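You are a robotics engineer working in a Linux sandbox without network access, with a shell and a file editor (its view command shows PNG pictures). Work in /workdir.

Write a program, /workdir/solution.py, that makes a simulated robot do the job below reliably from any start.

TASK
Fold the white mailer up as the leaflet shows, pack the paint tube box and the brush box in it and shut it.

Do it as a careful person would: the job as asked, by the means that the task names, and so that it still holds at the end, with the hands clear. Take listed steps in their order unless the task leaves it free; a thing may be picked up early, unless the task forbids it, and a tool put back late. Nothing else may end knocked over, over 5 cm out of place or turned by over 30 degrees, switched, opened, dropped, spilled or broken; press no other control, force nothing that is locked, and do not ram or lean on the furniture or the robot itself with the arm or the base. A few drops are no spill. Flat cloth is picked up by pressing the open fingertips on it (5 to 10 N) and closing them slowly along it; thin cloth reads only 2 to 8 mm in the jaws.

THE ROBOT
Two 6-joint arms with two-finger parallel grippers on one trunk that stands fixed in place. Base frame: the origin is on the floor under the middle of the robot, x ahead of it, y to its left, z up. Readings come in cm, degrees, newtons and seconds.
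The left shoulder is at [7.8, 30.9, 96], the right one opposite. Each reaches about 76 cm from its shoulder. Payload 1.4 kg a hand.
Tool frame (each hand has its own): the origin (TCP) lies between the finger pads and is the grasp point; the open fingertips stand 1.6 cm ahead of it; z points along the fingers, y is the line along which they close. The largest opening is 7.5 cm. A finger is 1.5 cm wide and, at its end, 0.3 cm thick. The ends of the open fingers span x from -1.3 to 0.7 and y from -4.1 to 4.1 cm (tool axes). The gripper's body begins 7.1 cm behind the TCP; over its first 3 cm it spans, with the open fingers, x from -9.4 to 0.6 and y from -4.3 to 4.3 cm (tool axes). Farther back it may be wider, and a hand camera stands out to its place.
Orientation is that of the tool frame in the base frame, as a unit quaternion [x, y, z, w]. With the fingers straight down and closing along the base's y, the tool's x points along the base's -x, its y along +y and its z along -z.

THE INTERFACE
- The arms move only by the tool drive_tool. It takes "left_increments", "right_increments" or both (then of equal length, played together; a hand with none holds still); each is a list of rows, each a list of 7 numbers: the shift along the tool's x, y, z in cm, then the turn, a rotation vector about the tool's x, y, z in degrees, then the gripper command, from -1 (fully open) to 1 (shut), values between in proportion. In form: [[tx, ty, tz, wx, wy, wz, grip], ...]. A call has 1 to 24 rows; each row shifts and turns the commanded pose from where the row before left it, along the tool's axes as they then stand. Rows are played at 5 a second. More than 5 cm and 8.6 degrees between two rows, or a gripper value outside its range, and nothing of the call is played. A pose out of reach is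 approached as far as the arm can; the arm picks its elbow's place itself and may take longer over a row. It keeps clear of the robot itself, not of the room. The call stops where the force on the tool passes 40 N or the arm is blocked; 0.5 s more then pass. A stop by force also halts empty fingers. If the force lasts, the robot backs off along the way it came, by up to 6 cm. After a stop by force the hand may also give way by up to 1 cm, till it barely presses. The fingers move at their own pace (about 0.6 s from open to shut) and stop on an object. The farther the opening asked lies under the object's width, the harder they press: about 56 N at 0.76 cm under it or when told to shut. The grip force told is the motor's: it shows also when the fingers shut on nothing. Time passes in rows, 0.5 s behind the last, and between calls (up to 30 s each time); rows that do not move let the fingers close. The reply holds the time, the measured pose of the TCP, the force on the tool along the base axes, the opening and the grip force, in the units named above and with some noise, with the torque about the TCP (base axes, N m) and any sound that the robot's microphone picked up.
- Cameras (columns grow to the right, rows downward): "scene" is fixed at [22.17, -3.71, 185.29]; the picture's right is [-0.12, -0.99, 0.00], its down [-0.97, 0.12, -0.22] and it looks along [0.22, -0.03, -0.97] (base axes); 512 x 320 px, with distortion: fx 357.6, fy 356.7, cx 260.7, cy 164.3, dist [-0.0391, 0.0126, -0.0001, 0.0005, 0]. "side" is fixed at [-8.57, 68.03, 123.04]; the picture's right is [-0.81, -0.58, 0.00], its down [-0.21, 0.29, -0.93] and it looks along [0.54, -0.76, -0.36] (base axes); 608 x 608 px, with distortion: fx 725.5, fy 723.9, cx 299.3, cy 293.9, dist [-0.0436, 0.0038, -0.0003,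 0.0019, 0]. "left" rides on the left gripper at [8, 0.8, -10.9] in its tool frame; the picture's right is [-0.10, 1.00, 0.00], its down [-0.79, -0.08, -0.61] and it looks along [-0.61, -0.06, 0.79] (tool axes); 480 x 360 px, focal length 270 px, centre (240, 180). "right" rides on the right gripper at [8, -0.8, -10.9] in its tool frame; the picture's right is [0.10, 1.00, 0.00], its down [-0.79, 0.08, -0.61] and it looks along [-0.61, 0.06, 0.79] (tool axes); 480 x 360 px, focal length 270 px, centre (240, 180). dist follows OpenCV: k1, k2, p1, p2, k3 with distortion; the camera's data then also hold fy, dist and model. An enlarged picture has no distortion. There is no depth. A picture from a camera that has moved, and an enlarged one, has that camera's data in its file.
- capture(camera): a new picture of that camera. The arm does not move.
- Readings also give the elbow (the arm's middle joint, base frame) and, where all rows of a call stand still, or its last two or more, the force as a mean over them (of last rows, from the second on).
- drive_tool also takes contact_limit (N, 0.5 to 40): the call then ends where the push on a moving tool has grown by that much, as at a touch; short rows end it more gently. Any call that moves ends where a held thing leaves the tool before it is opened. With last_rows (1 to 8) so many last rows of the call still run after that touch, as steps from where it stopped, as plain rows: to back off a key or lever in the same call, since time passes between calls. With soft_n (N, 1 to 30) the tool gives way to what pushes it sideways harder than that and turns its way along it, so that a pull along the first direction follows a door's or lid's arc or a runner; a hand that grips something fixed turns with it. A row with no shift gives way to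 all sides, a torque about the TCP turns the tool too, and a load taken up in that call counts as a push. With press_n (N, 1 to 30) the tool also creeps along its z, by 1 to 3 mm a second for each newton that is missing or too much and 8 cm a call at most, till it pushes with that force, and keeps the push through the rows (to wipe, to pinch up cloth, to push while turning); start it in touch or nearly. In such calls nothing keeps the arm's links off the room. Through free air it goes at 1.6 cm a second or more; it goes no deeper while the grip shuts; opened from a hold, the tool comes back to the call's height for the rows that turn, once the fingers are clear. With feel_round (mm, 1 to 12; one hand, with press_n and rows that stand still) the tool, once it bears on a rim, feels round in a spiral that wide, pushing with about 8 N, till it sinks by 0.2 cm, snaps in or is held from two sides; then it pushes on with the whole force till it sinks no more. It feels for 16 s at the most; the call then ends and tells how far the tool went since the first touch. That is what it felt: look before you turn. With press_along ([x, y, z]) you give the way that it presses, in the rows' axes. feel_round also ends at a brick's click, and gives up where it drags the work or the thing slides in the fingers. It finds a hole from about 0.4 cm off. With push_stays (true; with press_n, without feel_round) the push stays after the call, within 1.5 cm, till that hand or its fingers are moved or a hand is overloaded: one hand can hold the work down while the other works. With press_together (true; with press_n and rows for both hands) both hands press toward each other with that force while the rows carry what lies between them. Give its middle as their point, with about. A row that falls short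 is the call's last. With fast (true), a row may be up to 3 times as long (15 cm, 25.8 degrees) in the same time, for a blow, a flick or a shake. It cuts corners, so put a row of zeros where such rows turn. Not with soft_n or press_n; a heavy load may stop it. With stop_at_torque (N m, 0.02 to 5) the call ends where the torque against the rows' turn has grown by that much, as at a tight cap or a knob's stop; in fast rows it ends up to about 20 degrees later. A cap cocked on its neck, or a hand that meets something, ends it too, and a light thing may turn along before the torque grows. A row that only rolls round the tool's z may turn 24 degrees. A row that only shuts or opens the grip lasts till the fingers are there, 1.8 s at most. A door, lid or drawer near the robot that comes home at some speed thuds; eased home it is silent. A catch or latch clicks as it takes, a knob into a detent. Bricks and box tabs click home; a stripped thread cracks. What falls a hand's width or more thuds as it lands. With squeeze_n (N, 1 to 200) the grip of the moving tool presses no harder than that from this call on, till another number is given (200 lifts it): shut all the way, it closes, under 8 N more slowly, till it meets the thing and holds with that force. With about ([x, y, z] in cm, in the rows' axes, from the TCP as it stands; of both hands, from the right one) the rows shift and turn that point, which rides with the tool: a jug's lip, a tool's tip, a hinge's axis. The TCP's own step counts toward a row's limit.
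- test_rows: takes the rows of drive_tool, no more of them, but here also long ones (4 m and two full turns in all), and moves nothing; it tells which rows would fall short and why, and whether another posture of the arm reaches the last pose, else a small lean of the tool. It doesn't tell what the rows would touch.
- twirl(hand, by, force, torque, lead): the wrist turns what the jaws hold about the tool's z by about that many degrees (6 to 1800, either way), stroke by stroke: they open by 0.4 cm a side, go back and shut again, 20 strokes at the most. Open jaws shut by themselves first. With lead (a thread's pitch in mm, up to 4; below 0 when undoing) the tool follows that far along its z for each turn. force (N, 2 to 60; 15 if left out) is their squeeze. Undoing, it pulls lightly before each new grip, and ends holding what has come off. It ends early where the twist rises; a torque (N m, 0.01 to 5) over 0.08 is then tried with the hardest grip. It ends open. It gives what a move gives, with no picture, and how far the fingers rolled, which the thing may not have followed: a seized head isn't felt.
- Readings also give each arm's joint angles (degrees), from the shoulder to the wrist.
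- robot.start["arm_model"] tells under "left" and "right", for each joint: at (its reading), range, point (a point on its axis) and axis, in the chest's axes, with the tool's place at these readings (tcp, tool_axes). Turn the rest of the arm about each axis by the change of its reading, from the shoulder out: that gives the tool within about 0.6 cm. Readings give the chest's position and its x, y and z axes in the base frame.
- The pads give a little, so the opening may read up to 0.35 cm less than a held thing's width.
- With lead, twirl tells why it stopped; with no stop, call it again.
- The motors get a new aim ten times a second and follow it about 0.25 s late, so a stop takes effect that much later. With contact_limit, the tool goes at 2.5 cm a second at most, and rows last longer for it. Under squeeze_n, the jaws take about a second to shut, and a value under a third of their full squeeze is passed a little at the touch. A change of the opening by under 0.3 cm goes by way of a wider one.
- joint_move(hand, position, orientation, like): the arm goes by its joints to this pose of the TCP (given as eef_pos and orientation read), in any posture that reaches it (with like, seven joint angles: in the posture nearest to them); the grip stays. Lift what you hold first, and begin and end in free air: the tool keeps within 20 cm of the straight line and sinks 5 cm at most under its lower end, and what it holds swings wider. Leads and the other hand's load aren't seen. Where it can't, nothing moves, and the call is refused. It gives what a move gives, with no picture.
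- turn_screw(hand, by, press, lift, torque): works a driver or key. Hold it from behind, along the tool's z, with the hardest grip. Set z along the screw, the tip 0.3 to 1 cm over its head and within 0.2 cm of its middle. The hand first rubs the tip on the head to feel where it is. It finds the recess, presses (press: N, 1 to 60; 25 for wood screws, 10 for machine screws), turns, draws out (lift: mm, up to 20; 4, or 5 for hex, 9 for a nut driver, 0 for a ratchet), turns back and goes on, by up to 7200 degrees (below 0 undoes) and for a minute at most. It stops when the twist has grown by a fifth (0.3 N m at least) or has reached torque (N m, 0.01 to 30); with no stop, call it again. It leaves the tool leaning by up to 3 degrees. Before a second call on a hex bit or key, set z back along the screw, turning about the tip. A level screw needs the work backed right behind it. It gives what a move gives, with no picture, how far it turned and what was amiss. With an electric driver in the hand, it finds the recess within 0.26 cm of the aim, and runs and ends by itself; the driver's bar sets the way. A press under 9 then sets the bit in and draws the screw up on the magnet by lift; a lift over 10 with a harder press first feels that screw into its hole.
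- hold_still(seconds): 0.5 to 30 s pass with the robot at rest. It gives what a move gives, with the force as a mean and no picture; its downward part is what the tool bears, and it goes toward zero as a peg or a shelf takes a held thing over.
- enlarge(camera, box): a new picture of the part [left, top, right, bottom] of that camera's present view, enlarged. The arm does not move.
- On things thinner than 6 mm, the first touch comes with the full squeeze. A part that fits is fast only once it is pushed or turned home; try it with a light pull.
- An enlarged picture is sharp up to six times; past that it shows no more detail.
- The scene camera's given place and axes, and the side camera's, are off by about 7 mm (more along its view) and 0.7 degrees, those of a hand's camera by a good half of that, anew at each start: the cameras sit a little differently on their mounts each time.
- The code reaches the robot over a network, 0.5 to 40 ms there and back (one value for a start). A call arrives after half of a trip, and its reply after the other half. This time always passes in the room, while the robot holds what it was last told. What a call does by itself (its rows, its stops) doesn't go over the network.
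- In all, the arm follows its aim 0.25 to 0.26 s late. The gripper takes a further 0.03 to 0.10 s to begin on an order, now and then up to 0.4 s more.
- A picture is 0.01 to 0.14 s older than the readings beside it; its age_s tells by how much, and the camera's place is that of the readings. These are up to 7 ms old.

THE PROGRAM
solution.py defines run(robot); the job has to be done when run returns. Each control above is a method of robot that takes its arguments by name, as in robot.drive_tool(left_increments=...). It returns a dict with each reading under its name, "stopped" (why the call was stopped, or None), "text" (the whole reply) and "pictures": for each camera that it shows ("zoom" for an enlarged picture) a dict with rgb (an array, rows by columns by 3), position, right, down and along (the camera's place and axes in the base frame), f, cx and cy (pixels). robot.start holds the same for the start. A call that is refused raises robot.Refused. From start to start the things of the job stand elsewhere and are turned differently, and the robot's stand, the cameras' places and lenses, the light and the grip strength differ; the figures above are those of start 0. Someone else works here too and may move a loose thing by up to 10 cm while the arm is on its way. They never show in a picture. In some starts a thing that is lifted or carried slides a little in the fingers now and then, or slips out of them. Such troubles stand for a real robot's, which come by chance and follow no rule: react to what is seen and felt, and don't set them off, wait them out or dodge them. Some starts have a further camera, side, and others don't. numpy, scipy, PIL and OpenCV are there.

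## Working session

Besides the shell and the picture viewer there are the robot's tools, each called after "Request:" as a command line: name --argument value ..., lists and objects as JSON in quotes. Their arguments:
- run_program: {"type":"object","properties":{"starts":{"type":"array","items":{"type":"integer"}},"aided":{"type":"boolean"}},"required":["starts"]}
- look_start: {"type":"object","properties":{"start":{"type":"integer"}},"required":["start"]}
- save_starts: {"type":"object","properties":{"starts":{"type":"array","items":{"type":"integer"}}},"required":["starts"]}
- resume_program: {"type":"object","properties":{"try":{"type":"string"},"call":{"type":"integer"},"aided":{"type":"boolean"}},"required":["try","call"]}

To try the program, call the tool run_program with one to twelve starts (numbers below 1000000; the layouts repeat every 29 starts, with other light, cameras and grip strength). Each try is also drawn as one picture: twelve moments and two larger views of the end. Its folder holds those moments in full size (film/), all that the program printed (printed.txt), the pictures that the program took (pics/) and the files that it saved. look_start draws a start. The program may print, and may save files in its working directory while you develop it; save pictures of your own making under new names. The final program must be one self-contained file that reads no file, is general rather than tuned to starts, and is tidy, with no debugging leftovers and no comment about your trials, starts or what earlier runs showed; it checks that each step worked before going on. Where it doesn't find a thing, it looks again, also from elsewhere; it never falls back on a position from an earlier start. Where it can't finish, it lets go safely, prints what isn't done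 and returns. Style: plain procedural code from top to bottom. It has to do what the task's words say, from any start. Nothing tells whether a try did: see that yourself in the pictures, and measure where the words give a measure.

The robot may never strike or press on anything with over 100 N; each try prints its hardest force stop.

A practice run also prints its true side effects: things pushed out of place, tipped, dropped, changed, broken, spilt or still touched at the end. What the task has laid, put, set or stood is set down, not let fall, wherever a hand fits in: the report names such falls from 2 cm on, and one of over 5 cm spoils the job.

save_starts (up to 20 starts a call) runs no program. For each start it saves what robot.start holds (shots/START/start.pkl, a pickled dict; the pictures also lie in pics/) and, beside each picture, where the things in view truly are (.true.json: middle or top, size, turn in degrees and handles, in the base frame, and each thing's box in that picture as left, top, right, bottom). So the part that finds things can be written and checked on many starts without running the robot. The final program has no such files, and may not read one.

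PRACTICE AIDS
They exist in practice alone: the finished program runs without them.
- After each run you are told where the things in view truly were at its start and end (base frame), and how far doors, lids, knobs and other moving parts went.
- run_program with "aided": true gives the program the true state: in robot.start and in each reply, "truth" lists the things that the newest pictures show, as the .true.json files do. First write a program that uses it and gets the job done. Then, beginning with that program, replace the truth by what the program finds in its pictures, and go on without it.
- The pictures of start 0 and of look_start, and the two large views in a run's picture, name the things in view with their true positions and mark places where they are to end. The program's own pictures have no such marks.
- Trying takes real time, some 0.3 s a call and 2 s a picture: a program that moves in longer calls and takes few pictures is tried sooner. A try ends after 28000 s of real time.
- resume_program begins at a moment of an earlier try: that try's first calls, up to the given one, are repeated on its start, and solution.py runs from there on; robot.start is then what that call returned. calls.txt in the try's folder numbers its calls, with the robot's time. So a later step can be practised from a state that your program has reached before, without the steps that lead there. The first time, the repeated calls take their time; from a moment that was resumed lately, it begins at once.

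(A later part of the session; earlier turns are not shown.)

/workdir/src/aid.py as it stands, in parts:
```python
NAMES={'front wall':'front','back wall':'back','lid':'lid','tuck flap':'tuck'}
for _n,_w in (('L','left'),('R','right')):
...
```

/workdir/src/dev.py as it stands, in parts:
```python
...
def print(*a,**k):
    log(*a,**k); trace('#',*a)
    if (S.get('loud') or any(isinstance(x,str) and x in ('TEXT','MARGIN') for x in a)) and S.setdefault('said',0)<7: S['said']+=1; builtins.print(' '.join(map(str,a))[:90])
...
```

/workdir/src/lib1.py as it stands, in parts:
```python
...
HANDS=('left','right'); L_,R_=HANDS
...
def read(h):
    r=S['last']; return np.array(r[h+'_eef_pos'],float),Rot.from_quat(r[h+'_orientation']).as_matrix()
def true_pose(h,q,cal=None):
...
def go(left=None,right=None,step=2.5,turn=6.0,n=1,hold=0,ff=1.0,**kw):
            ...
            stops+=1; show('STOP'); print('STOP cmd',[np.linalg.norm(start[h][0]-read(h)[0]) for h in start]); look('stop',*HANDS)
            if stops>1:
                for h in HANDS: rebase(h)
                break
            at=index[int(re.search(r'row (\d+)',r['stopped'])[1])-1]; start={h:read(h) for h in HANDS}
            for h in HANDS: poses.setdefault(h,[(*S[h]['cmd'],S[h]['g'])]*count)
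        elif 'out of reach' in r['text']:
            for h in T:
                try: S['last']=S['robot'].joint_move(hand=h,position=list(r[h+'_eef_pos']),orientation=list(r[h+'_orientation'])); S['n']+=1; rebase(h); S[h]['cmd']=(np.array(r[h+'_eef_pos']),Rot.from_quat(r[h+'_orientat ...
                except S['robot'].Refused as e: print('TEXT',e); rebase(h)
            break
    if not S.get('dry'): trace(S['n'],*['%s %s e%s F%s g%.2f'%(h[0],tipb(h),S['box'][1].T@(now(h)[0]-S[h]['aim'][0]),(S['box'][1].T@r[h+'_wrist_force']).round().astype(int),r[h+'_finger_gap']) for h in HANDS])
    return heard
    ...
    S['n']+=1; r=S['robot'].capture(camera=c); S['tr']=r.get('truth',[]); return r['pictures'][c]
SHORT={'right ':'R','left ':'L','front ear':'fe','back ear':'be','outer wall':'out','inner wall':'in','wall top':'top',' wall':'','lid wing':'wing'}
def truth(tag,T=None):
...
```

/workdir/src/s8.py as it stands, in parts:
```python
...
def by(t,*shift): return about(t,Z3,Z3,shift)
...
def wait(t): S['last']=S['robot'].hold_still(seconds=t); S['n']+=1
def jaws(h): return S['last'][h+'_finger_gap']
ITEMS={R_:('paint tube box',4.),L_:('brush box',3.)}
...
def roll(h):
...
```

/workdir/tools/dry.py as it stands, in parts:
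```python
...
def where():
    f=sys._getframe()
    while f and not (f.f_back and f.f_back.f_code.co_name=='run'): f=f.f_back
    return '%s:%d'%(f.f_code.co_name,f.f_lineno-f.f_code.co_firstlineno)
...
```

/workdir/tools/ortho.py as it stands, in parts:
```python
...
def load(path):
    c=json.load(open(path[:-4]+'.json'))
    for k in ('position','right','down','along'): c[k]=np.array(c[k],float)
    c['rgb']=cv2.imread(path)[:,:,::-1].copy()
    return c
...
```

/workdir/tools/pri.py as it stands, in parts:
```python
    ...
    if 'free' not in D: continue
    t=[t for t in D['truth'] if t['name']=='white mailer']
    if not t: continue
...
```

View /workdir/v/a.png

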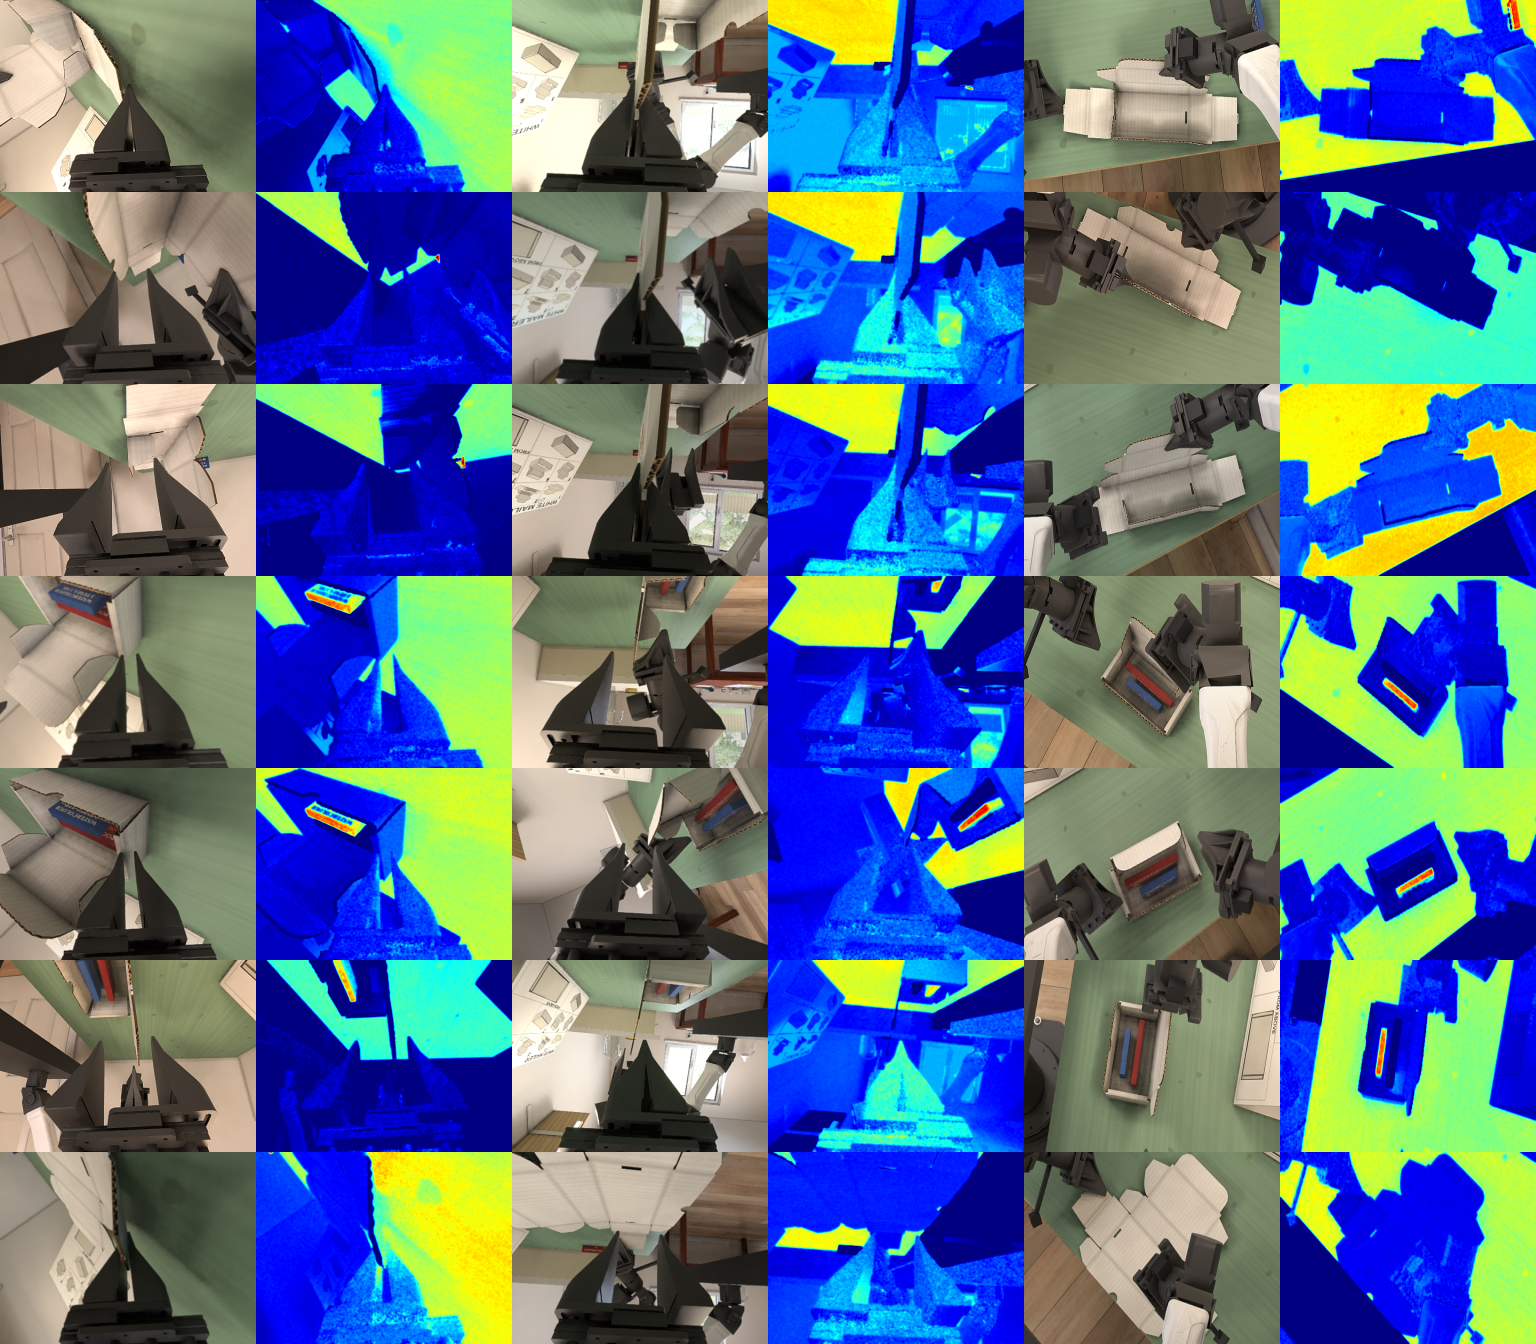

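```bash
cd /workdir; mkdir -p fin; cat > fin/a_base.py <<'E'
"""Fold the white mailer, pack the paint tube box and the brush box in it and shut it.

Lengths are in cm, angles in degrees, forces in N. The box frame lies on the table under the
middle of the mailer's floor: u points to the lid, v to the left, w up.
"""
import re

import cv2
import numpy as np
from scipy.optimize import least_squares
from scipy.spatial.transform import Rotation

LEFT, RIGHT = HANDS = ('left', 'right')
SIDE = {LEFT: 1, RIGHT: -1}
TABLE = 74.0
ZERO = np.zeros(3)
UP = np.array([0.0, 0.0, 1.0])
S = {}  # what the program knows so far: hands, cameras, box pose, fold angles, items


# ---------------------------------------------------------------- vectors and frames

def unit(v):
    v = np.asarray(v, float)
    return v / np.linalg.norm(v)


def sin(a):
    return np.sin(np.radians(a))


def cos(a):
    return np.cos(np.radians(a))


def atan(y, x):
    return np.degrees(np.arctan2(y, x))


def rot(v):
    """Rotation matrix of a rotation vector."""
    return cv2.Rodrigues(np.radians(np.asarray(v, float)))[0]


def rvec(R):
    return Rotation.from_matrix(R).as_rotvec(degrees=True)


def frame(z, x=None, y=None):
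    """Axes with the given z, and x or y as near as possible to the given one."""
    z = unit(z)
    x = unit(np.cross(np.cross(z, x) if y is None else y, z))
    return np.stack([x, np.cross(z, x), z], 1)


def pointing(azimuth, tilt, x_azimuth):
    """Tool axes: fingers down, the tool's x toward x_azimuth, then tips tilted toward azimuth."""
    down = frame(-UP, x=[cos(x_azimuth), sin(x_azimuth), 0])
    return rot(np.array([sin(azimuth), -cos(azimuth), 0]) * tilt) @ down


# ---------------------------------------------------------------- the arms

TIP = np.array([0.0, 0.0, 1.45])  # the fingers' end in the tool frame
JOINT_RANGE = np.array([[-148, 173], [-88, 118], [2, 175], [-88, 88], [2, 178], [-118, 118]], float)
UPPER_ARM, FOREARM, WRIST, ELBOW_KINK = 26.4, 25.22, 7.4, 13.77


def shoulder(hand):
    return np.array([6, 30 * SIDE[hand], 96.0])


def links(hand, q):
    """Shoulder, elbow and the two wrist points, and the pose of the TCP, at joint angles q."""
    s = SIDE[hand]
    out = np.array([cos(q[0]), -s * sin(q[0]), 0])
    across = np.cross(UP, out)
    slopes = np.array([90, q[1], q[1] + q[2] - ELBOW_KINK, q[1] + q[2] + q[3]])
    ways = np.outer(sin(slopes), out) + np.outer(cos(slopes), UP)
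    points = shoulder(hand) + np.cumsum(ways * [[2], [UPPER_ARM], [FOREARM], [WRIST]], 0)
    z = cos(s * (q[4] - 90)) * ways[3] + sin(s * (q[4] - 90)) * across
    x = rot(-s * q[5] * z) @ np.cross(across, ways[3])
    return points, points[3] + 4.45 * x + 16.62 * z, np.stack([x, np.cross(z, x), z], 1)


def forward(hand, q):
    return links(hand, q)[1:]


def inverse(hand, p, R):
    """Joint angles for a pose of the TCP, and how far they lie inside the arm's reach."""
    s, z = SIDE[hand], R[:, 2]
    wrist = p - 4.45 * R[:, 0] - 16.62 * z - shoulder(hand)
    out = unit([wrist[0], wrist[1], 0])
    across = np.cross(UP, out)
    slope = atan(z @ out, z[2]) % 360
    way = sin(slope) * out + cos(slope) * UP
    far, high = (wrist - WRIST * way) @ out - 2, (wrist - WRIST * way)[2]
    span = np.hypot(far, high)
    bend = (span ** 2 - UPPER_ARM ** 2 - FOREARM ** 2) / (2 * UPPER_ARM * FOREARM)
    bend = np.degrees(np.arccos(np.clip(bend, -1, 1)))
    lift = atan(far, high) - atan(FOREARM * sin(bend), UPPER_ARM + FOREARM * cos(bend))
    x = np.cross(across, way)
    q = np.array([-s * atan(out[1], out[0]), lift, bend + ELBOW_KINK, slope - lift - bend - ELBOW_KINK,
                  90 + s * np.degrees(np.arcsin(z @ across)), -s * atan(R[:, 0] @ np.cross(z, x), R[:, 0] @ x)])
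    return q, min(joint_margin(q), (UPPER_ARM + FOREARM - span) * 10)


def joint_margin(q):
    return min((q - JOINT_RANGE[:, 0]).min(), (JOINT_RANGE[:, 1] - q).min())


def reading(hand):
    """The pose of the TCP as the motors tell it."""
    last = S['last']
    return np.array(last[hand + '_eef_pos'], float), Rotation.from_quat(last[hand + '_orientation']).as_matrix()


def joints(hand):
    return inverse(hand, *reading(hand))[0]


def jaws(hand):
    return S['last'][hand + '_finger_gap']


def true_pose(hand, q, errors=None):
    """Where the fingers' end truly is, given the arm's errors (joints, base shift, tool turn)."""
    errors = S[hand]['errors'] if errors is None else errors
    p, R = forward(hand, q + errors[:6])
    R = R @ rot(errors[9:])
    return p + errors[6:9] + R @ TIP, R


def joints_for(hand, tip, R):
    errors = S[hand]['errors']
    q, margin = inverse(hand, tip - R @ TIP - errors[6:9], R @ rot(-errors[9:]))
    return q - errors[:6], min(margin, joint_margin(q - errors[:6]))


def now(hand):
    return true_pose(hand, joints(hand))


E
cat > fin/b_model.py <<'E'
# ---------------------------------------------------------------- the mailer as hinged panels

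HALF = 0.15  # half the card's thickness


def mirrored(outline):
    return [(u, -v) for u, v in outline[::-1]]


def make_panels():
    """name: (parent, point on the hinge, hinge axis, outline on the flat blank, anticlockwise)."""
    panels = {}
    for name, parent, u, way, half in (
            ('floor', None, 0, 0, [(4.4, 8.3), (-4.4, 8.3)]),
            ('front', 'floor', -4.4, 1, [(-4.4, 8), (-9.27, 8), (-9.27, 1.08), (-8.5, .8), (-8.2, .2)]),
            ('back', 'floor', 4.4, -1, [(9.3, 8), (4.4, 8)]),
            ('lid', 'back', 9.3, -1, [(17.8, 7.27), (9.3, 7.27)]),
            ('tuck', 'lid', 17.8, -1, [(22.05, 4.6), (21.9, 5.4), (21.4, 6.1), (20.7, 6.6), (19.9, 6.73),
                                       (17.8, 6.73)])):
        panels[name] = (parent, np.array([u, 0, 0.0]), np.array([0, way, 0.0]), np.array(half + mirrored(half)))
    ear = [(9.02, 8), (8.95, 9.45), (7.5, 11.95), (5.15, 11.95), (4.75, 11.55), (4.75, 8)]
    for hand, s in SIDE.items():
        for name, parent, outline in (
                ('front ear', 'front', [(-u, v) for u, v in ear[::-1]]),
                ('back ear', 'back', ear),
                ('outer', 'floor', [(4.4, 8.3), (4.53, 9), (4.53, 13.25), (-4.53, 13.25), (-4.53, 9), (-4.4, 8.3)]),
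                ('top', hand + ' outer', [(4.12, 13.25), (4.1, 13.9), (-4.1, 13.9), (-4.12, 13.25)]),
                ('inner', hand + ' top', [(4.1, 13.9), (3.8, 18.55), (1.1, 18.55), (.85, 18.85), (-.85, 18.85),
                                          (-1.1, 18.55), (-3.8, 18.55), (-4.1, 13.9)]),
                ('wing', 'lid', [(17.05, 7.27), (15.7, 11.2), (13.1, 11.2), (12.1, 10.6), (11.2, 9.95),
                                 (10.5, 9.25), (9.95, 8.5), (9.62, 7.75), (9.55, 7.27)])):
            panels[f'{hand} {name}'] = (parent, np.array([0, s * outline[0][1], 0]), np.array([s, 0, 0.0]),
                                        np.array(outline if s > 0 else mirrored(outline)))
    return panels


PANELS = make_panels()
HINGES = list(PANELS)[1:]


def place(angles):
    """Each panel's (R, t), taking points of the flat blank to the box frame."""
    poses = {'floor': (np.eye(3), HALF * UP)}
    for name in HINGES:
        parent, point, axis, _ = PANELS[name]
        R, t = poses[parent]
        turn = rot(axis * angles.get(name, 0))
        poses[name] = (R @ turn, t + R @ (point - turn @ point))
    return poses


def rim_samples(outline, half, step=0.4):
    """Points along both faces' rims of a slab, with the outward and the face's direction at each."""
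    rows = []
    for a, b in zip(outline, np.roll(outline, -1, 0)):
        count = max(1, int(np.linalg.norm(b - a) / step))
        du, dv = unit(b - a)
        rows += [[(*(a + (b - a) * (k + .5) / count), face * half), (dv, -du, 0), (0, 0, face)]
                 for k in range(count) for face in (1, -1)]
    return np.array(rows, float)


def slab_faces(outline, half):
    top, bottom = (np.c_[outline, np.full(len(outline), w)] for w in (half, -half))
    return [top, bottom, *np.stack([top, np.roll(top, 1, 0), np.roll(bottom, 1, 0), bottom], 1)]


def hangs_on(name, hinge):
    return name is not None and (name == hinge or hangs_on(PANELS[name][0], hinge))


RIMS = {name: rim_samples(panel[3], HALF) for name, panel in PANELS.items()}
FACES = {name: slab_faces(panel[3], HALF) for name, panel in PANELS.items()}
MOVED_BY = np.array([[hangs_on(name, hinge) for hinge in HINGES] for name in PANELS for _ in RIMS[name]])


def mailer(pose, angles):
    """The mailer in the base frame: rim samples, faces, and each hinge's point and axis."""
    origin, axes = pose
    poses = {name: (axes @ R, origin + axes @ t) for name, (R, t) in place(angles).items()}
    rims = np.vstack([RIMS[name] @ R.T + [t, ZERO, ZERO] for name, (R, t) in poses.items()])
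    faces = [face @ R.T + t for name, (R, t) in poses.items() for face in FACES[name]]
    hinges = np.array([(R @ PANELS[name][1] + t, R @ PANELS[name][2]) for name, (R, t) in poses.items()])
    return rims, faces, hinges[1:]


E
cat > fin/c_views.py <<'E'
# ---------------------------------------------------------------- pictures

def project(view, points):
    """Pixel places and depths of points."""
    d = (np.asarray(points, float) - view['position']) @ view['axes']
    depth = np.maximum(d[..., 2], 1e-3)
    x, y = d[..., 0] / depth, d[..., 1] / depth
    if view.get('dist') is not None:
        k1, k2, p1, p2, k3 = view['dist']
        r = np.minimum(x * x + y * y, 2)
        gain = 1 + k1 * r + k2 * r ** 2 + k3 * r ** 3
        x, y = x * gain + 2 * p1 * x * y + p2 * (r + 2 * x * x), y * gain + p1 * (r + 2 * y * y) + 2 * p2 * x * y
    return np.stack([view['f'] * x + view['cx'], view.get('fy', view['f']) * y + view['cy']], -1), d[..., 2]


def pick(image, pixels, outside=0.0):
    """An image's values at rows of pixel places."""
    pixels = np.clip(pixels - .5, -9, 9999).astype(np.float32)
    return cv2.remap(image, pixels[..., 0], pixels[..., 1], cv2.INTER_LINEAR, borderValue=outside)


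def cover(view, shapes, solid=False):
    """Mask of what flat polygons, or the hulls of point sets, cover in a view."""
    mask = np.zeros(view['rgb'].shape[:2], np.uint8)
    pixels, depths = project(view, np.vstack(shapes))
    ends = np.cumsum([len(shape) for shape in shapes])
    for shape, end in zip(shapes, ends):
        q, near = pixels[end - len(shape):end], depths[end - len(shape):end] - 1
        if near.max() <= 0:
            continue
        if near.min() < 0:
            kept = []
            for i, a in enumerate(shape):
                kept += [a] * int(near[i] >= 0)
                others = range(len(shape)) if solid else [(i + 1) % len(shape)]
                kept += [a + (shape[j] - a) * near[i] / (near[i] - near[j]) for j in others if near[i] * near[j] < 0]
            q = project(view, kept)[0]
        q = ((q - .5) * 16).astype(np.int32)
        cv2.fillPoly(mask, [cv2.convexHull(q) if solid else q], 1, shift=4)
    return mask


def block(xs, ys, zs):
    return np.array([[x, y, z] for x in xs for y in ys for z in zs], float)


def tube(a, b, radius):
    a, b, turns = np.array(a, float), np.array(b, float), np.arange(0, 360, 45)
    ring = radius * np.c_[cos(turns), sin(turns)] @ frame(b - a, x=[.3, .5, .8])[:, :2].T
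    return np.vstack([a + ring, b + ring])


def arm_hulls(hand, margin, camera=True):
    """Point sets whose hulls hold an arm and its gripper, with a margin round the fingers."""
    tip, R = now(hand)
    inner, camera_at = jaws(hand) / 2 - margin, np.array([8.7, .8 * SIDE[hand], -12])
    levels = [(1.45 + margin, -.6, .3), (-.85, -2.6, .6), (-4, -5.5, 1.9), (-6, -9.4, 2.3), (-7.1, -9.4, 2.3)]
    slices = [block((x - margin, .7 + margin), (inner, inner + thick + 2 * margin), [z]) for z, x, thick in levels]
    parts = [np.vstack(pair) * [1, s, 1] for pair in zip(slices, slices[1:]) for s in (1, -1)]
    parts.append(block((-9.4 - margin, .8 + margin), (-4.6 - margin, 4.6 + margin), (-10.1 - margin, -6.8)))
    if not camera:
        return [tip + (part - TIP) @ R.T for part in parts]
    parts += [tube((-4.45, 0, -10), (-4.45, 0, -20), 4.3), tube((-2, 0, -13), camera_at, 1 + margin),
              camera_at + block(*[(-2.4, 2.4)] * 3)]
    points = links(hand, joints(hand) + S[hand]['errors'][:6])[0]
    return [tip + (part - TIP) @ R.T for part in parts] + [tube(a, b, 4.8) for a, b in zip(points, points[1:])]


def as_view(camera, picture):
    """A picture with its colour index, and with the readings that belong to it."""
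    view = dict(picture, camera=camera, position=np.array(picture['position'], float),
                axes=np.stack([picture[k] for k in ('right', 'down', 'along')], 1))
    red, green, _ = cv2.split(cv2.GaussianBlur(picture['rgb'].astype(np.float32), (0, 0), .7))
    view['index'] = (green - red) / (green + red + 40)
    if camera in HANDS:
        p, R = reading(camera)
        view.update(q=joints(camera), on_tool=(R.T @ (view['position'] - p) - TIP, R.T @ view['axes']))
    return view


def nudged(view, by):
    """The view with its camera shifted, and turned about its pivot."""
    turn, pivot = rot(by[3:]), view['pivot']
    return dict(view, position=pivot + by[:3] + turn @ (view['position'] - pivot), axes=turn @ view['axes'])


def seated(view):
    """The view from its camera's calibrated place, with a mask of what the arms leave free."""
    camera = view['camera']
    if camera in HANDS:
        tip, R = true_pose(camera, view['q'])
        offset, axes = view['on_tool']
        view = dict(view, pivot=tip, position=tip + R @ (offset + S[camera]['mount']), axes=R @ axes)
    else:
        view = nudged(dict(view, pivot=view['position']), S['scene error'])
    hulls = [hull for hand in HANDS for hull in arm_hulls(hand, .15 if hand == camera else .6, hand != camera)]
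    return dict(view, free=1 - cover(view, hulls, solid=True).astype(np.float32))


def tinted(view):
    """The view with a map that is 0 on the card and 1 on the green table."""
    card, table = S['tints'][view['camera']]
    return dict(view, green=np.clip((view['index'] - card) / (table - card), -.3, 1.3))


def learn_tints(view, pose):
    """The colour index of card and table in this camera, from a view of the flat blank."""
    faces = mailer(pose, {})[1]
    card = cover(view, faces) * view['free'] > 0
    around = cover(view, [pose[0] + block((-12, 25), (-24, 24), [0]) @ pose[1].T], solid=True) * view['free'] > 0
    S['tints'][view['camera']] = np.median(view['index'][card]), np.percentile(view['index'][around & ~card], 65)


def outline(view, rims, faces):
    """The rim samples that lie on a model's outline: numbers, 3-D normals, pixels, normals there, cm a pixel."""
    points, outward, facing = rims.transpose(1, 0, 2)
    rays = points - view['position']
    normals = np.cross(np.cross(outward, facing), rays)
    normals /= np.linalg.norm(normals, axis=1, keepdims=True)
    normals *= np.sign((normals * (outward + facing)).sum(1, keepdims=True))
    pixels, depths = project(view, points)
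    across = normals @ view['axes'][:, :2]
    length = np.linalg.norm(across, axis=1)
    across /= length[:, None]
    beside = pixels[:, None] + across[:, None] * [[2], [3.5]]
    keep = ((normals * outward).sum(1) >= 0) & ((normals * facing).sum(1) >= 0) & (depths > 2)
    keep &= pick(cover(view, faces).astype(np.float32), beside, 1.0).max(1) < .5
    keep = np.flatnonzero(keep)
    return keep, normals[keep], pixels[keep], across[keep], (depths * length / view['f'])[keep]


def edge_offsets(view, pixels, across, reach):
    """How many pixels outward of each place the nearest step from card to table lies; NaN for none."""
    steps = np.arange(-int(reach.max()) - 4, int(reach.max()) + 5)
    line = pixels[:, None] + steps[:, None] * across[:, None]
    green, free = pick(view['green'], line), pick(view['free'], line) > .99
    inner, outer = green[:, 2:-4], green[:, 3:-3]
    found = (inner < .5) & (outer >= .5) & (green[:, 4:-2] + green[:, 5:-1] + green[:, 6:] > 1.95)
    found &= free[:, :-6] & free[:, 3:-3] & free[:, 6:] & (np.minimum(green[:, 1:-5], green[:, :-6]) < .35)
    offsets = steps[2:-4] + (.5 - inner) / np.maximum(outer - inner, 1e-6)
    offsets = np.where(found & (np.abs(offsets) < reach[:, None]), offsets, np.inf)
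    nearest = offsets[np.arange(len(offsets)), np.abs(offsets).argmin(1)]
    return np.where(np.isinf(nearest), np.nan, nearest)


def sweep(view, pose, angles, reach, turn, step):
    """The shift and turn on the table that lay the model's outline best on the picture's."""
    rims, faces, _ = mailer(pose, angles)
    keep, normals = outline(view, rims, faces)[:2]
    points, normals = rims[keep, 0][::2] - pose[0], normals[::2]
    shifts = block(*[np.arange(-reach, reach + step / 2, step)] * 2, [0])
    green = cv2.blur(np.clip(view['green'], 0, 1), (3, 3)) * view['free']
    found = []
    for yaw in np.arange(-turn, turn + step, 3 * step):
        R = rot(yaw * UP)
        inner, outer = (pick(green, project(view, pose[0] + shifts[:, None] + (points + d * normals) @ R.T)[0])
                        for d in (-.7 * step, .7 * step))
        score = (outer - 1.5 * inner).mean(1) - .03 * (np.linalg.norm(shifts, axis=1) / reach + abs(yaw) / turn)
        found.append((score.max(), pose[0] + shifts[score.argmax()], R @ pose[1]))
    return max(found, key=lambda each: each[0])[1:]


def fit(views, pose, angles, spread, play):
    """Fit pose, fold angles and small camera errors to the mailer's outline in all views at once.

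    spread holds the uncertainty of the pose (shift, turn) and of each hinge, play that of each camera.
    Returns pose, angles, camera errors, the length of outline matched and that which lies on bare table.
    """
    sigma = np.concatenate([spread, *play]) + 1e-6
    x, own = np.zeros(len(sigma)), 6 + len(HINGES)
    for scale in (2.5, 2.5, 1.8, 1.2, .8, .5, .3, .2, .1):
        pose_x = pose[0] + x[:3], rot(x[3:6]) @ pose[1]
        angles_x = {name: angles.get(name, 0) + d for name, d in zip(HINGES, x[6:])}
        rims, faces, hinges = mailer(pose_x, angles_x)
        rows, matched, bare = [np.zeros((0, len(x) + 3))], 0, 0
        for k, view in enumerate(views):
            view = nudged(view, x[own + 6 * k:][:6])
            keep, normals, pixels, across, size = outline(view, rims, faces)
            if not len(keep):
                continue
            points, J = rims[keep, 0], np.zeros((len(keep), len(x)))
            swing = np.cross(points[:, None] - hinges[:, 0], normals[:, None])
            J[:, :6] = np.c_[normals, np.radians(np.cross(points - pose_x[0], normals))]
            J[:, 6:own] = np.radians((swing * hinges[:, 1]).sum(2)) * MOVED_BY[keep]
            J[:, own + 6 * k:][:, :6] = -np.c_[normals, np.radians(np.cross(points - view['pivot'], normals))]
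            reach = np.hypot(scale * np.linalg.norm(J * sigma, axis=1), .15 + 1.5 * size)
            miss = edge_offsets(view, pixels, across, np.minimum(reach / size, 70)) * size
            rows.append(np.c_[J, miss, reach, .12 + size][~np.isnan(miss)])
            inside = pixels[:, None] - across[:, None] * np.linspace(-3, 4, 8)[:, None]
            matched += .4 * (~np.isnan(miss)).sum()
            bare += .4 * (((pick(view['green'], inside) * pick(view['free'], inside)).min(1) > .6) & np.isnan(miss)).sum()
        rows = np.vstack(rows)
        J, (miss, reach, noise) = rows[:, :-3], rows[:, -3:].T
        step = np.zeros(len(x))
        for soft in (1, .5, .3, .25):
            weight = 1 / noise ** 2 / (1 + ((miss - J @ step) / (soft * reach)) ** 2) ** 2
            step = np.linalg.solve((J.T * weight) @ J + np.diag(sigma ** -2.0), (J.T * weight) @ miss - x / sigma ** 2)
        x += step
    angles_x = {name: angles.get(name, 0) + d for name, d in zip(HINGES, x[6:])}
    return (pose[0] + x[:3], rot(x[3:6]) @ pose[1]), angles_x, x[own:].reshape(-1, 6), matched, bare


E
cat > tools/ov.py <<'E'
# offline vision harness on old-format dumps
import pickle,glob,sys,os,time
for f in ('a_base','b_model','c_views'): exec(open(f'/workdir/fin/{f}.py').read())
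np.set_printoptions(precision=2,suppress=True,linewidth=200)
OLD={'front':'front','back':'back','lid':'lid','tuck':'tuck'}; TN={'front wall':'front','back wall':'back','lid':'lid','tuck flap':'tuck'}
for n,w in (('L','left'),('R','right')):
    for a,b,c in (('fear','front ear','front ear'),('bear','back ear','back ear'),('outer','outer','outer wall'),('top','top','wall top'),('inner','inner','inner wall'),('wing','wing','lid wing')): OLD[a+n]=w+' '+b; TN[w+' '+c]=w+' '+b
def setq(h,q,gap):
    p,R=forward(h,q); S['last'].update({h+'_eef_pos':p,h+'_orientation':Rotation.from_matrix(R).as_quat(),h+'_finger_gap':gap})
def ld(path):
    D=pickle.load(open(path,'rb')); S['last']={}
    for h in HANDS:
        H=D['hands'][h]; S[h]=dict(errors=H['cal'],mount=H['mount'] if H['mount'] is not None else ZERO); setq(h,H['q'],H['gap'])
    D['V']={}
    for n,c in list(D['C'].items())+([('first',D['scene'])] if 'scene' in D else []):
        c['rgb']=cv2.imdecode(c['rgb'],1)
        if 'hand' in c: h=c['hand']; setq(h,c['q'],D['hands'][h]['gap'])
        D['V'][n]=as_view(c.get('hand','scene'),c)
    t=[t for t in D['truth'] if t['name']=='white mailer']
    D['tbox']=(np.array([*t[0]['centre'][:2],74]),rot([0,0,t[0]['yaw']+90])) if t else None
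    D['ang']={OLD[k]:v for k,v in D['ang'].items()}; D['free']=[OLD[k] for k in D.get('free',[])]
    D['tang']={TN[t['name'][13:]]:t['now'] for t in D['truth'] if t['name'][13:] in TN and 'now' in t}
    return D
def save(name,ims,cols=2):
    h=max(i.shape[0] for i in ims); w=max(i.shape[1] for i in ims); cols=min(cols,len(ims))
    M=np.full((h*((len(ims)+cols-1)//cols),w*cols,3),255,np.uint8)
    for k,i in enumerate(ims): M[k//cols*h:k//cols*h+i.shape[0],k%cols*w:k%cols*w+i.shape[1]]=i
    cv2.imwrite('/workdir/v/'+name+'.png',M[:,:,::-1])
def draw(view,pose,ang):
    im=view['rgb'].copy(); m=view['free']<.5; im[m]=im[m]*.7+np.array([0,0,70])
    rims,faces,_=mailer(pose,ang); keep,nn,px,ac,size=outline(view,rims,faces)
    if len(keep):
        off=edge_offsets(view,px,ac,.2/size+1.5)
        for q,o in zip(px,off): cv2.circle(im,(int(q[0]),int(q[1])),1,(255,0,0) if np.isnan(o) else (255,255,0),-1)
    return im
def prep(run):
    S['tints']={}; S['scene error']=np.zeros(6)
    home=ld(glob.glob(run+'/d*_start.pkl')[0])['box']
    D=ld(glob.glob(run+'/d*_flat.pkl')[0]); hands={h:S[h] for h in HANDS}
    D=ld(glob.glob(run+'/d*_start.pkl')[0]); S.update(hands); v=seated(D['V']['scene']); learn_tints(v,home)
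    r=fit([tinted(v)],home,{},np.zeros(22),[[.7,.7,1,.7,.7,.7]]); S['scene error']=r[2][0]
    D=ld(glob.glob(run+'/d*_calib.pkl')[0]); S.update(hands)
    for h in HANDS: learn_tints(seated(D['V'][h+'2']),home)
    return r
E
cat > tools/t1.py <<'E'
exec(open('/workdir/tools/ov.py').read())
ims=[]
for run in sorted(glob.glob('runs/060*')+glob.glob('runs/059_start15')+glob.glob('runs/059_start4')):
    t=time.time(); r=prep(run); print(run,r[2],r[3:],{k:np.array(v) for k,v in S['tints'].items()},time.time()-t)
run='runs/060_start7'; prep(run)
for tag in ('flat','down','creased','bent'):
    D=ld(glob.glob(f'{run}/d*_{tag}.pkl')[0])
    for v in D['V'].values(): ims.append(draw(tinted(seated(v)),D['tbox'],{**D['ang'],**D['tang']}))
save('a',ims,3)
E
python3 tools/t1.py
```

```text
runs/059_start15 [[-0.05 -0.12 -0.08 -0.24  0.17 -0.04]] (np.float64(54.800000000000004), np.float64(0.0)) {'scene': array([-0.04,  0.06], dtype=float32), 'left': array([-0.03,  0.06], dtype=float32), 'right': array([-0.03,  0.06], dtype=float32)} 0.43382978439331055
runs/059_start4 [[ 0.14  0.02 -0.06 -0.02 -0.64  0.35]] (np.float64(58.800000000000004), np.float64(0.0)) {'scene': array([-0.04,  0.05], dtype=float32), 'left': array([-0.07,  0.02], dtype=float32), 'right': array([-0.03,  0.06], dtype=float32)} 0.28612565994262695
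runs/060_start0 [[ 0.01 -0.14 -1.01 -0.38  0.36 -0.74]] (np.float64(48.800000000000004), np.float64(0.0)) {'scene': array([-0.03,  0.05], dtype=float32), 'left': array([-0.04,  0.04], dtype=float32), 'right': array([-0.  ,  0.07], dtype=float32)} 0.3016932010650635
runs/060_start11 [[ 0.21 -0.09 -1.72 -0.07  0.28 -0.46]] (np.float64(58.0), np.float64(0.0)) {'scene': array([-0.04,  0.05], dtype=float32), 'left': array([-0.04,  0.05], dtype=float32), 'right': array([-0.03,  0.06], dtype=float32)} 0.3389887809753418
runs/060_start2 [[ 0.03  0.2  -1.1   0.31 -0.14 -0.05]] (np.float64(60.400000000000006), np.float64(0.0)) {'scene': array([-0.06,  0.03], dtype=float32), 'left': array([-0.05,  0.04], dtype=float32), 'right': array([-0.02,  0.07], dtype=float32)} 0.3061647415161133
runs/060_start3 [[-0.02  0.32  0.13  0.4  -0.02 -0.19]] (np.float64(62.800000000000004), np.float64(0.0)) {'scene': array([-0.02,  0.07], dtype=float32), 'left': array([-0.01,  0.04], dtype=float32), 'right': array([-0.03,  0.06], dtype=float32)} 0.32500648498535156
runs/060_start7 [[-0.33  0.18  0.28  0.14  0.44  0.53]] (np.float64(63.6), np.float64(0.0)) {'scene': array([-0.03,  0.05], dtype=float32), 'left': array([-0.03,  0.06], dtype=float32), 'right': array([-0.03,  0.06], dtype=float32)} 0.3138158321380615
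runs/060_start9 [[ 0.03  0.17 -0.68  0.2   0.31 -0.34]] (np.float64(55.2), np.float64(0.0)) {'scene': array([-0.04,  0.05], dtype=float32), 'left': array([-0.05,  0.05], dtype=float32), 'right': array([-0.04,  0.05], dtype=float32)} 0.3457059860229492
```

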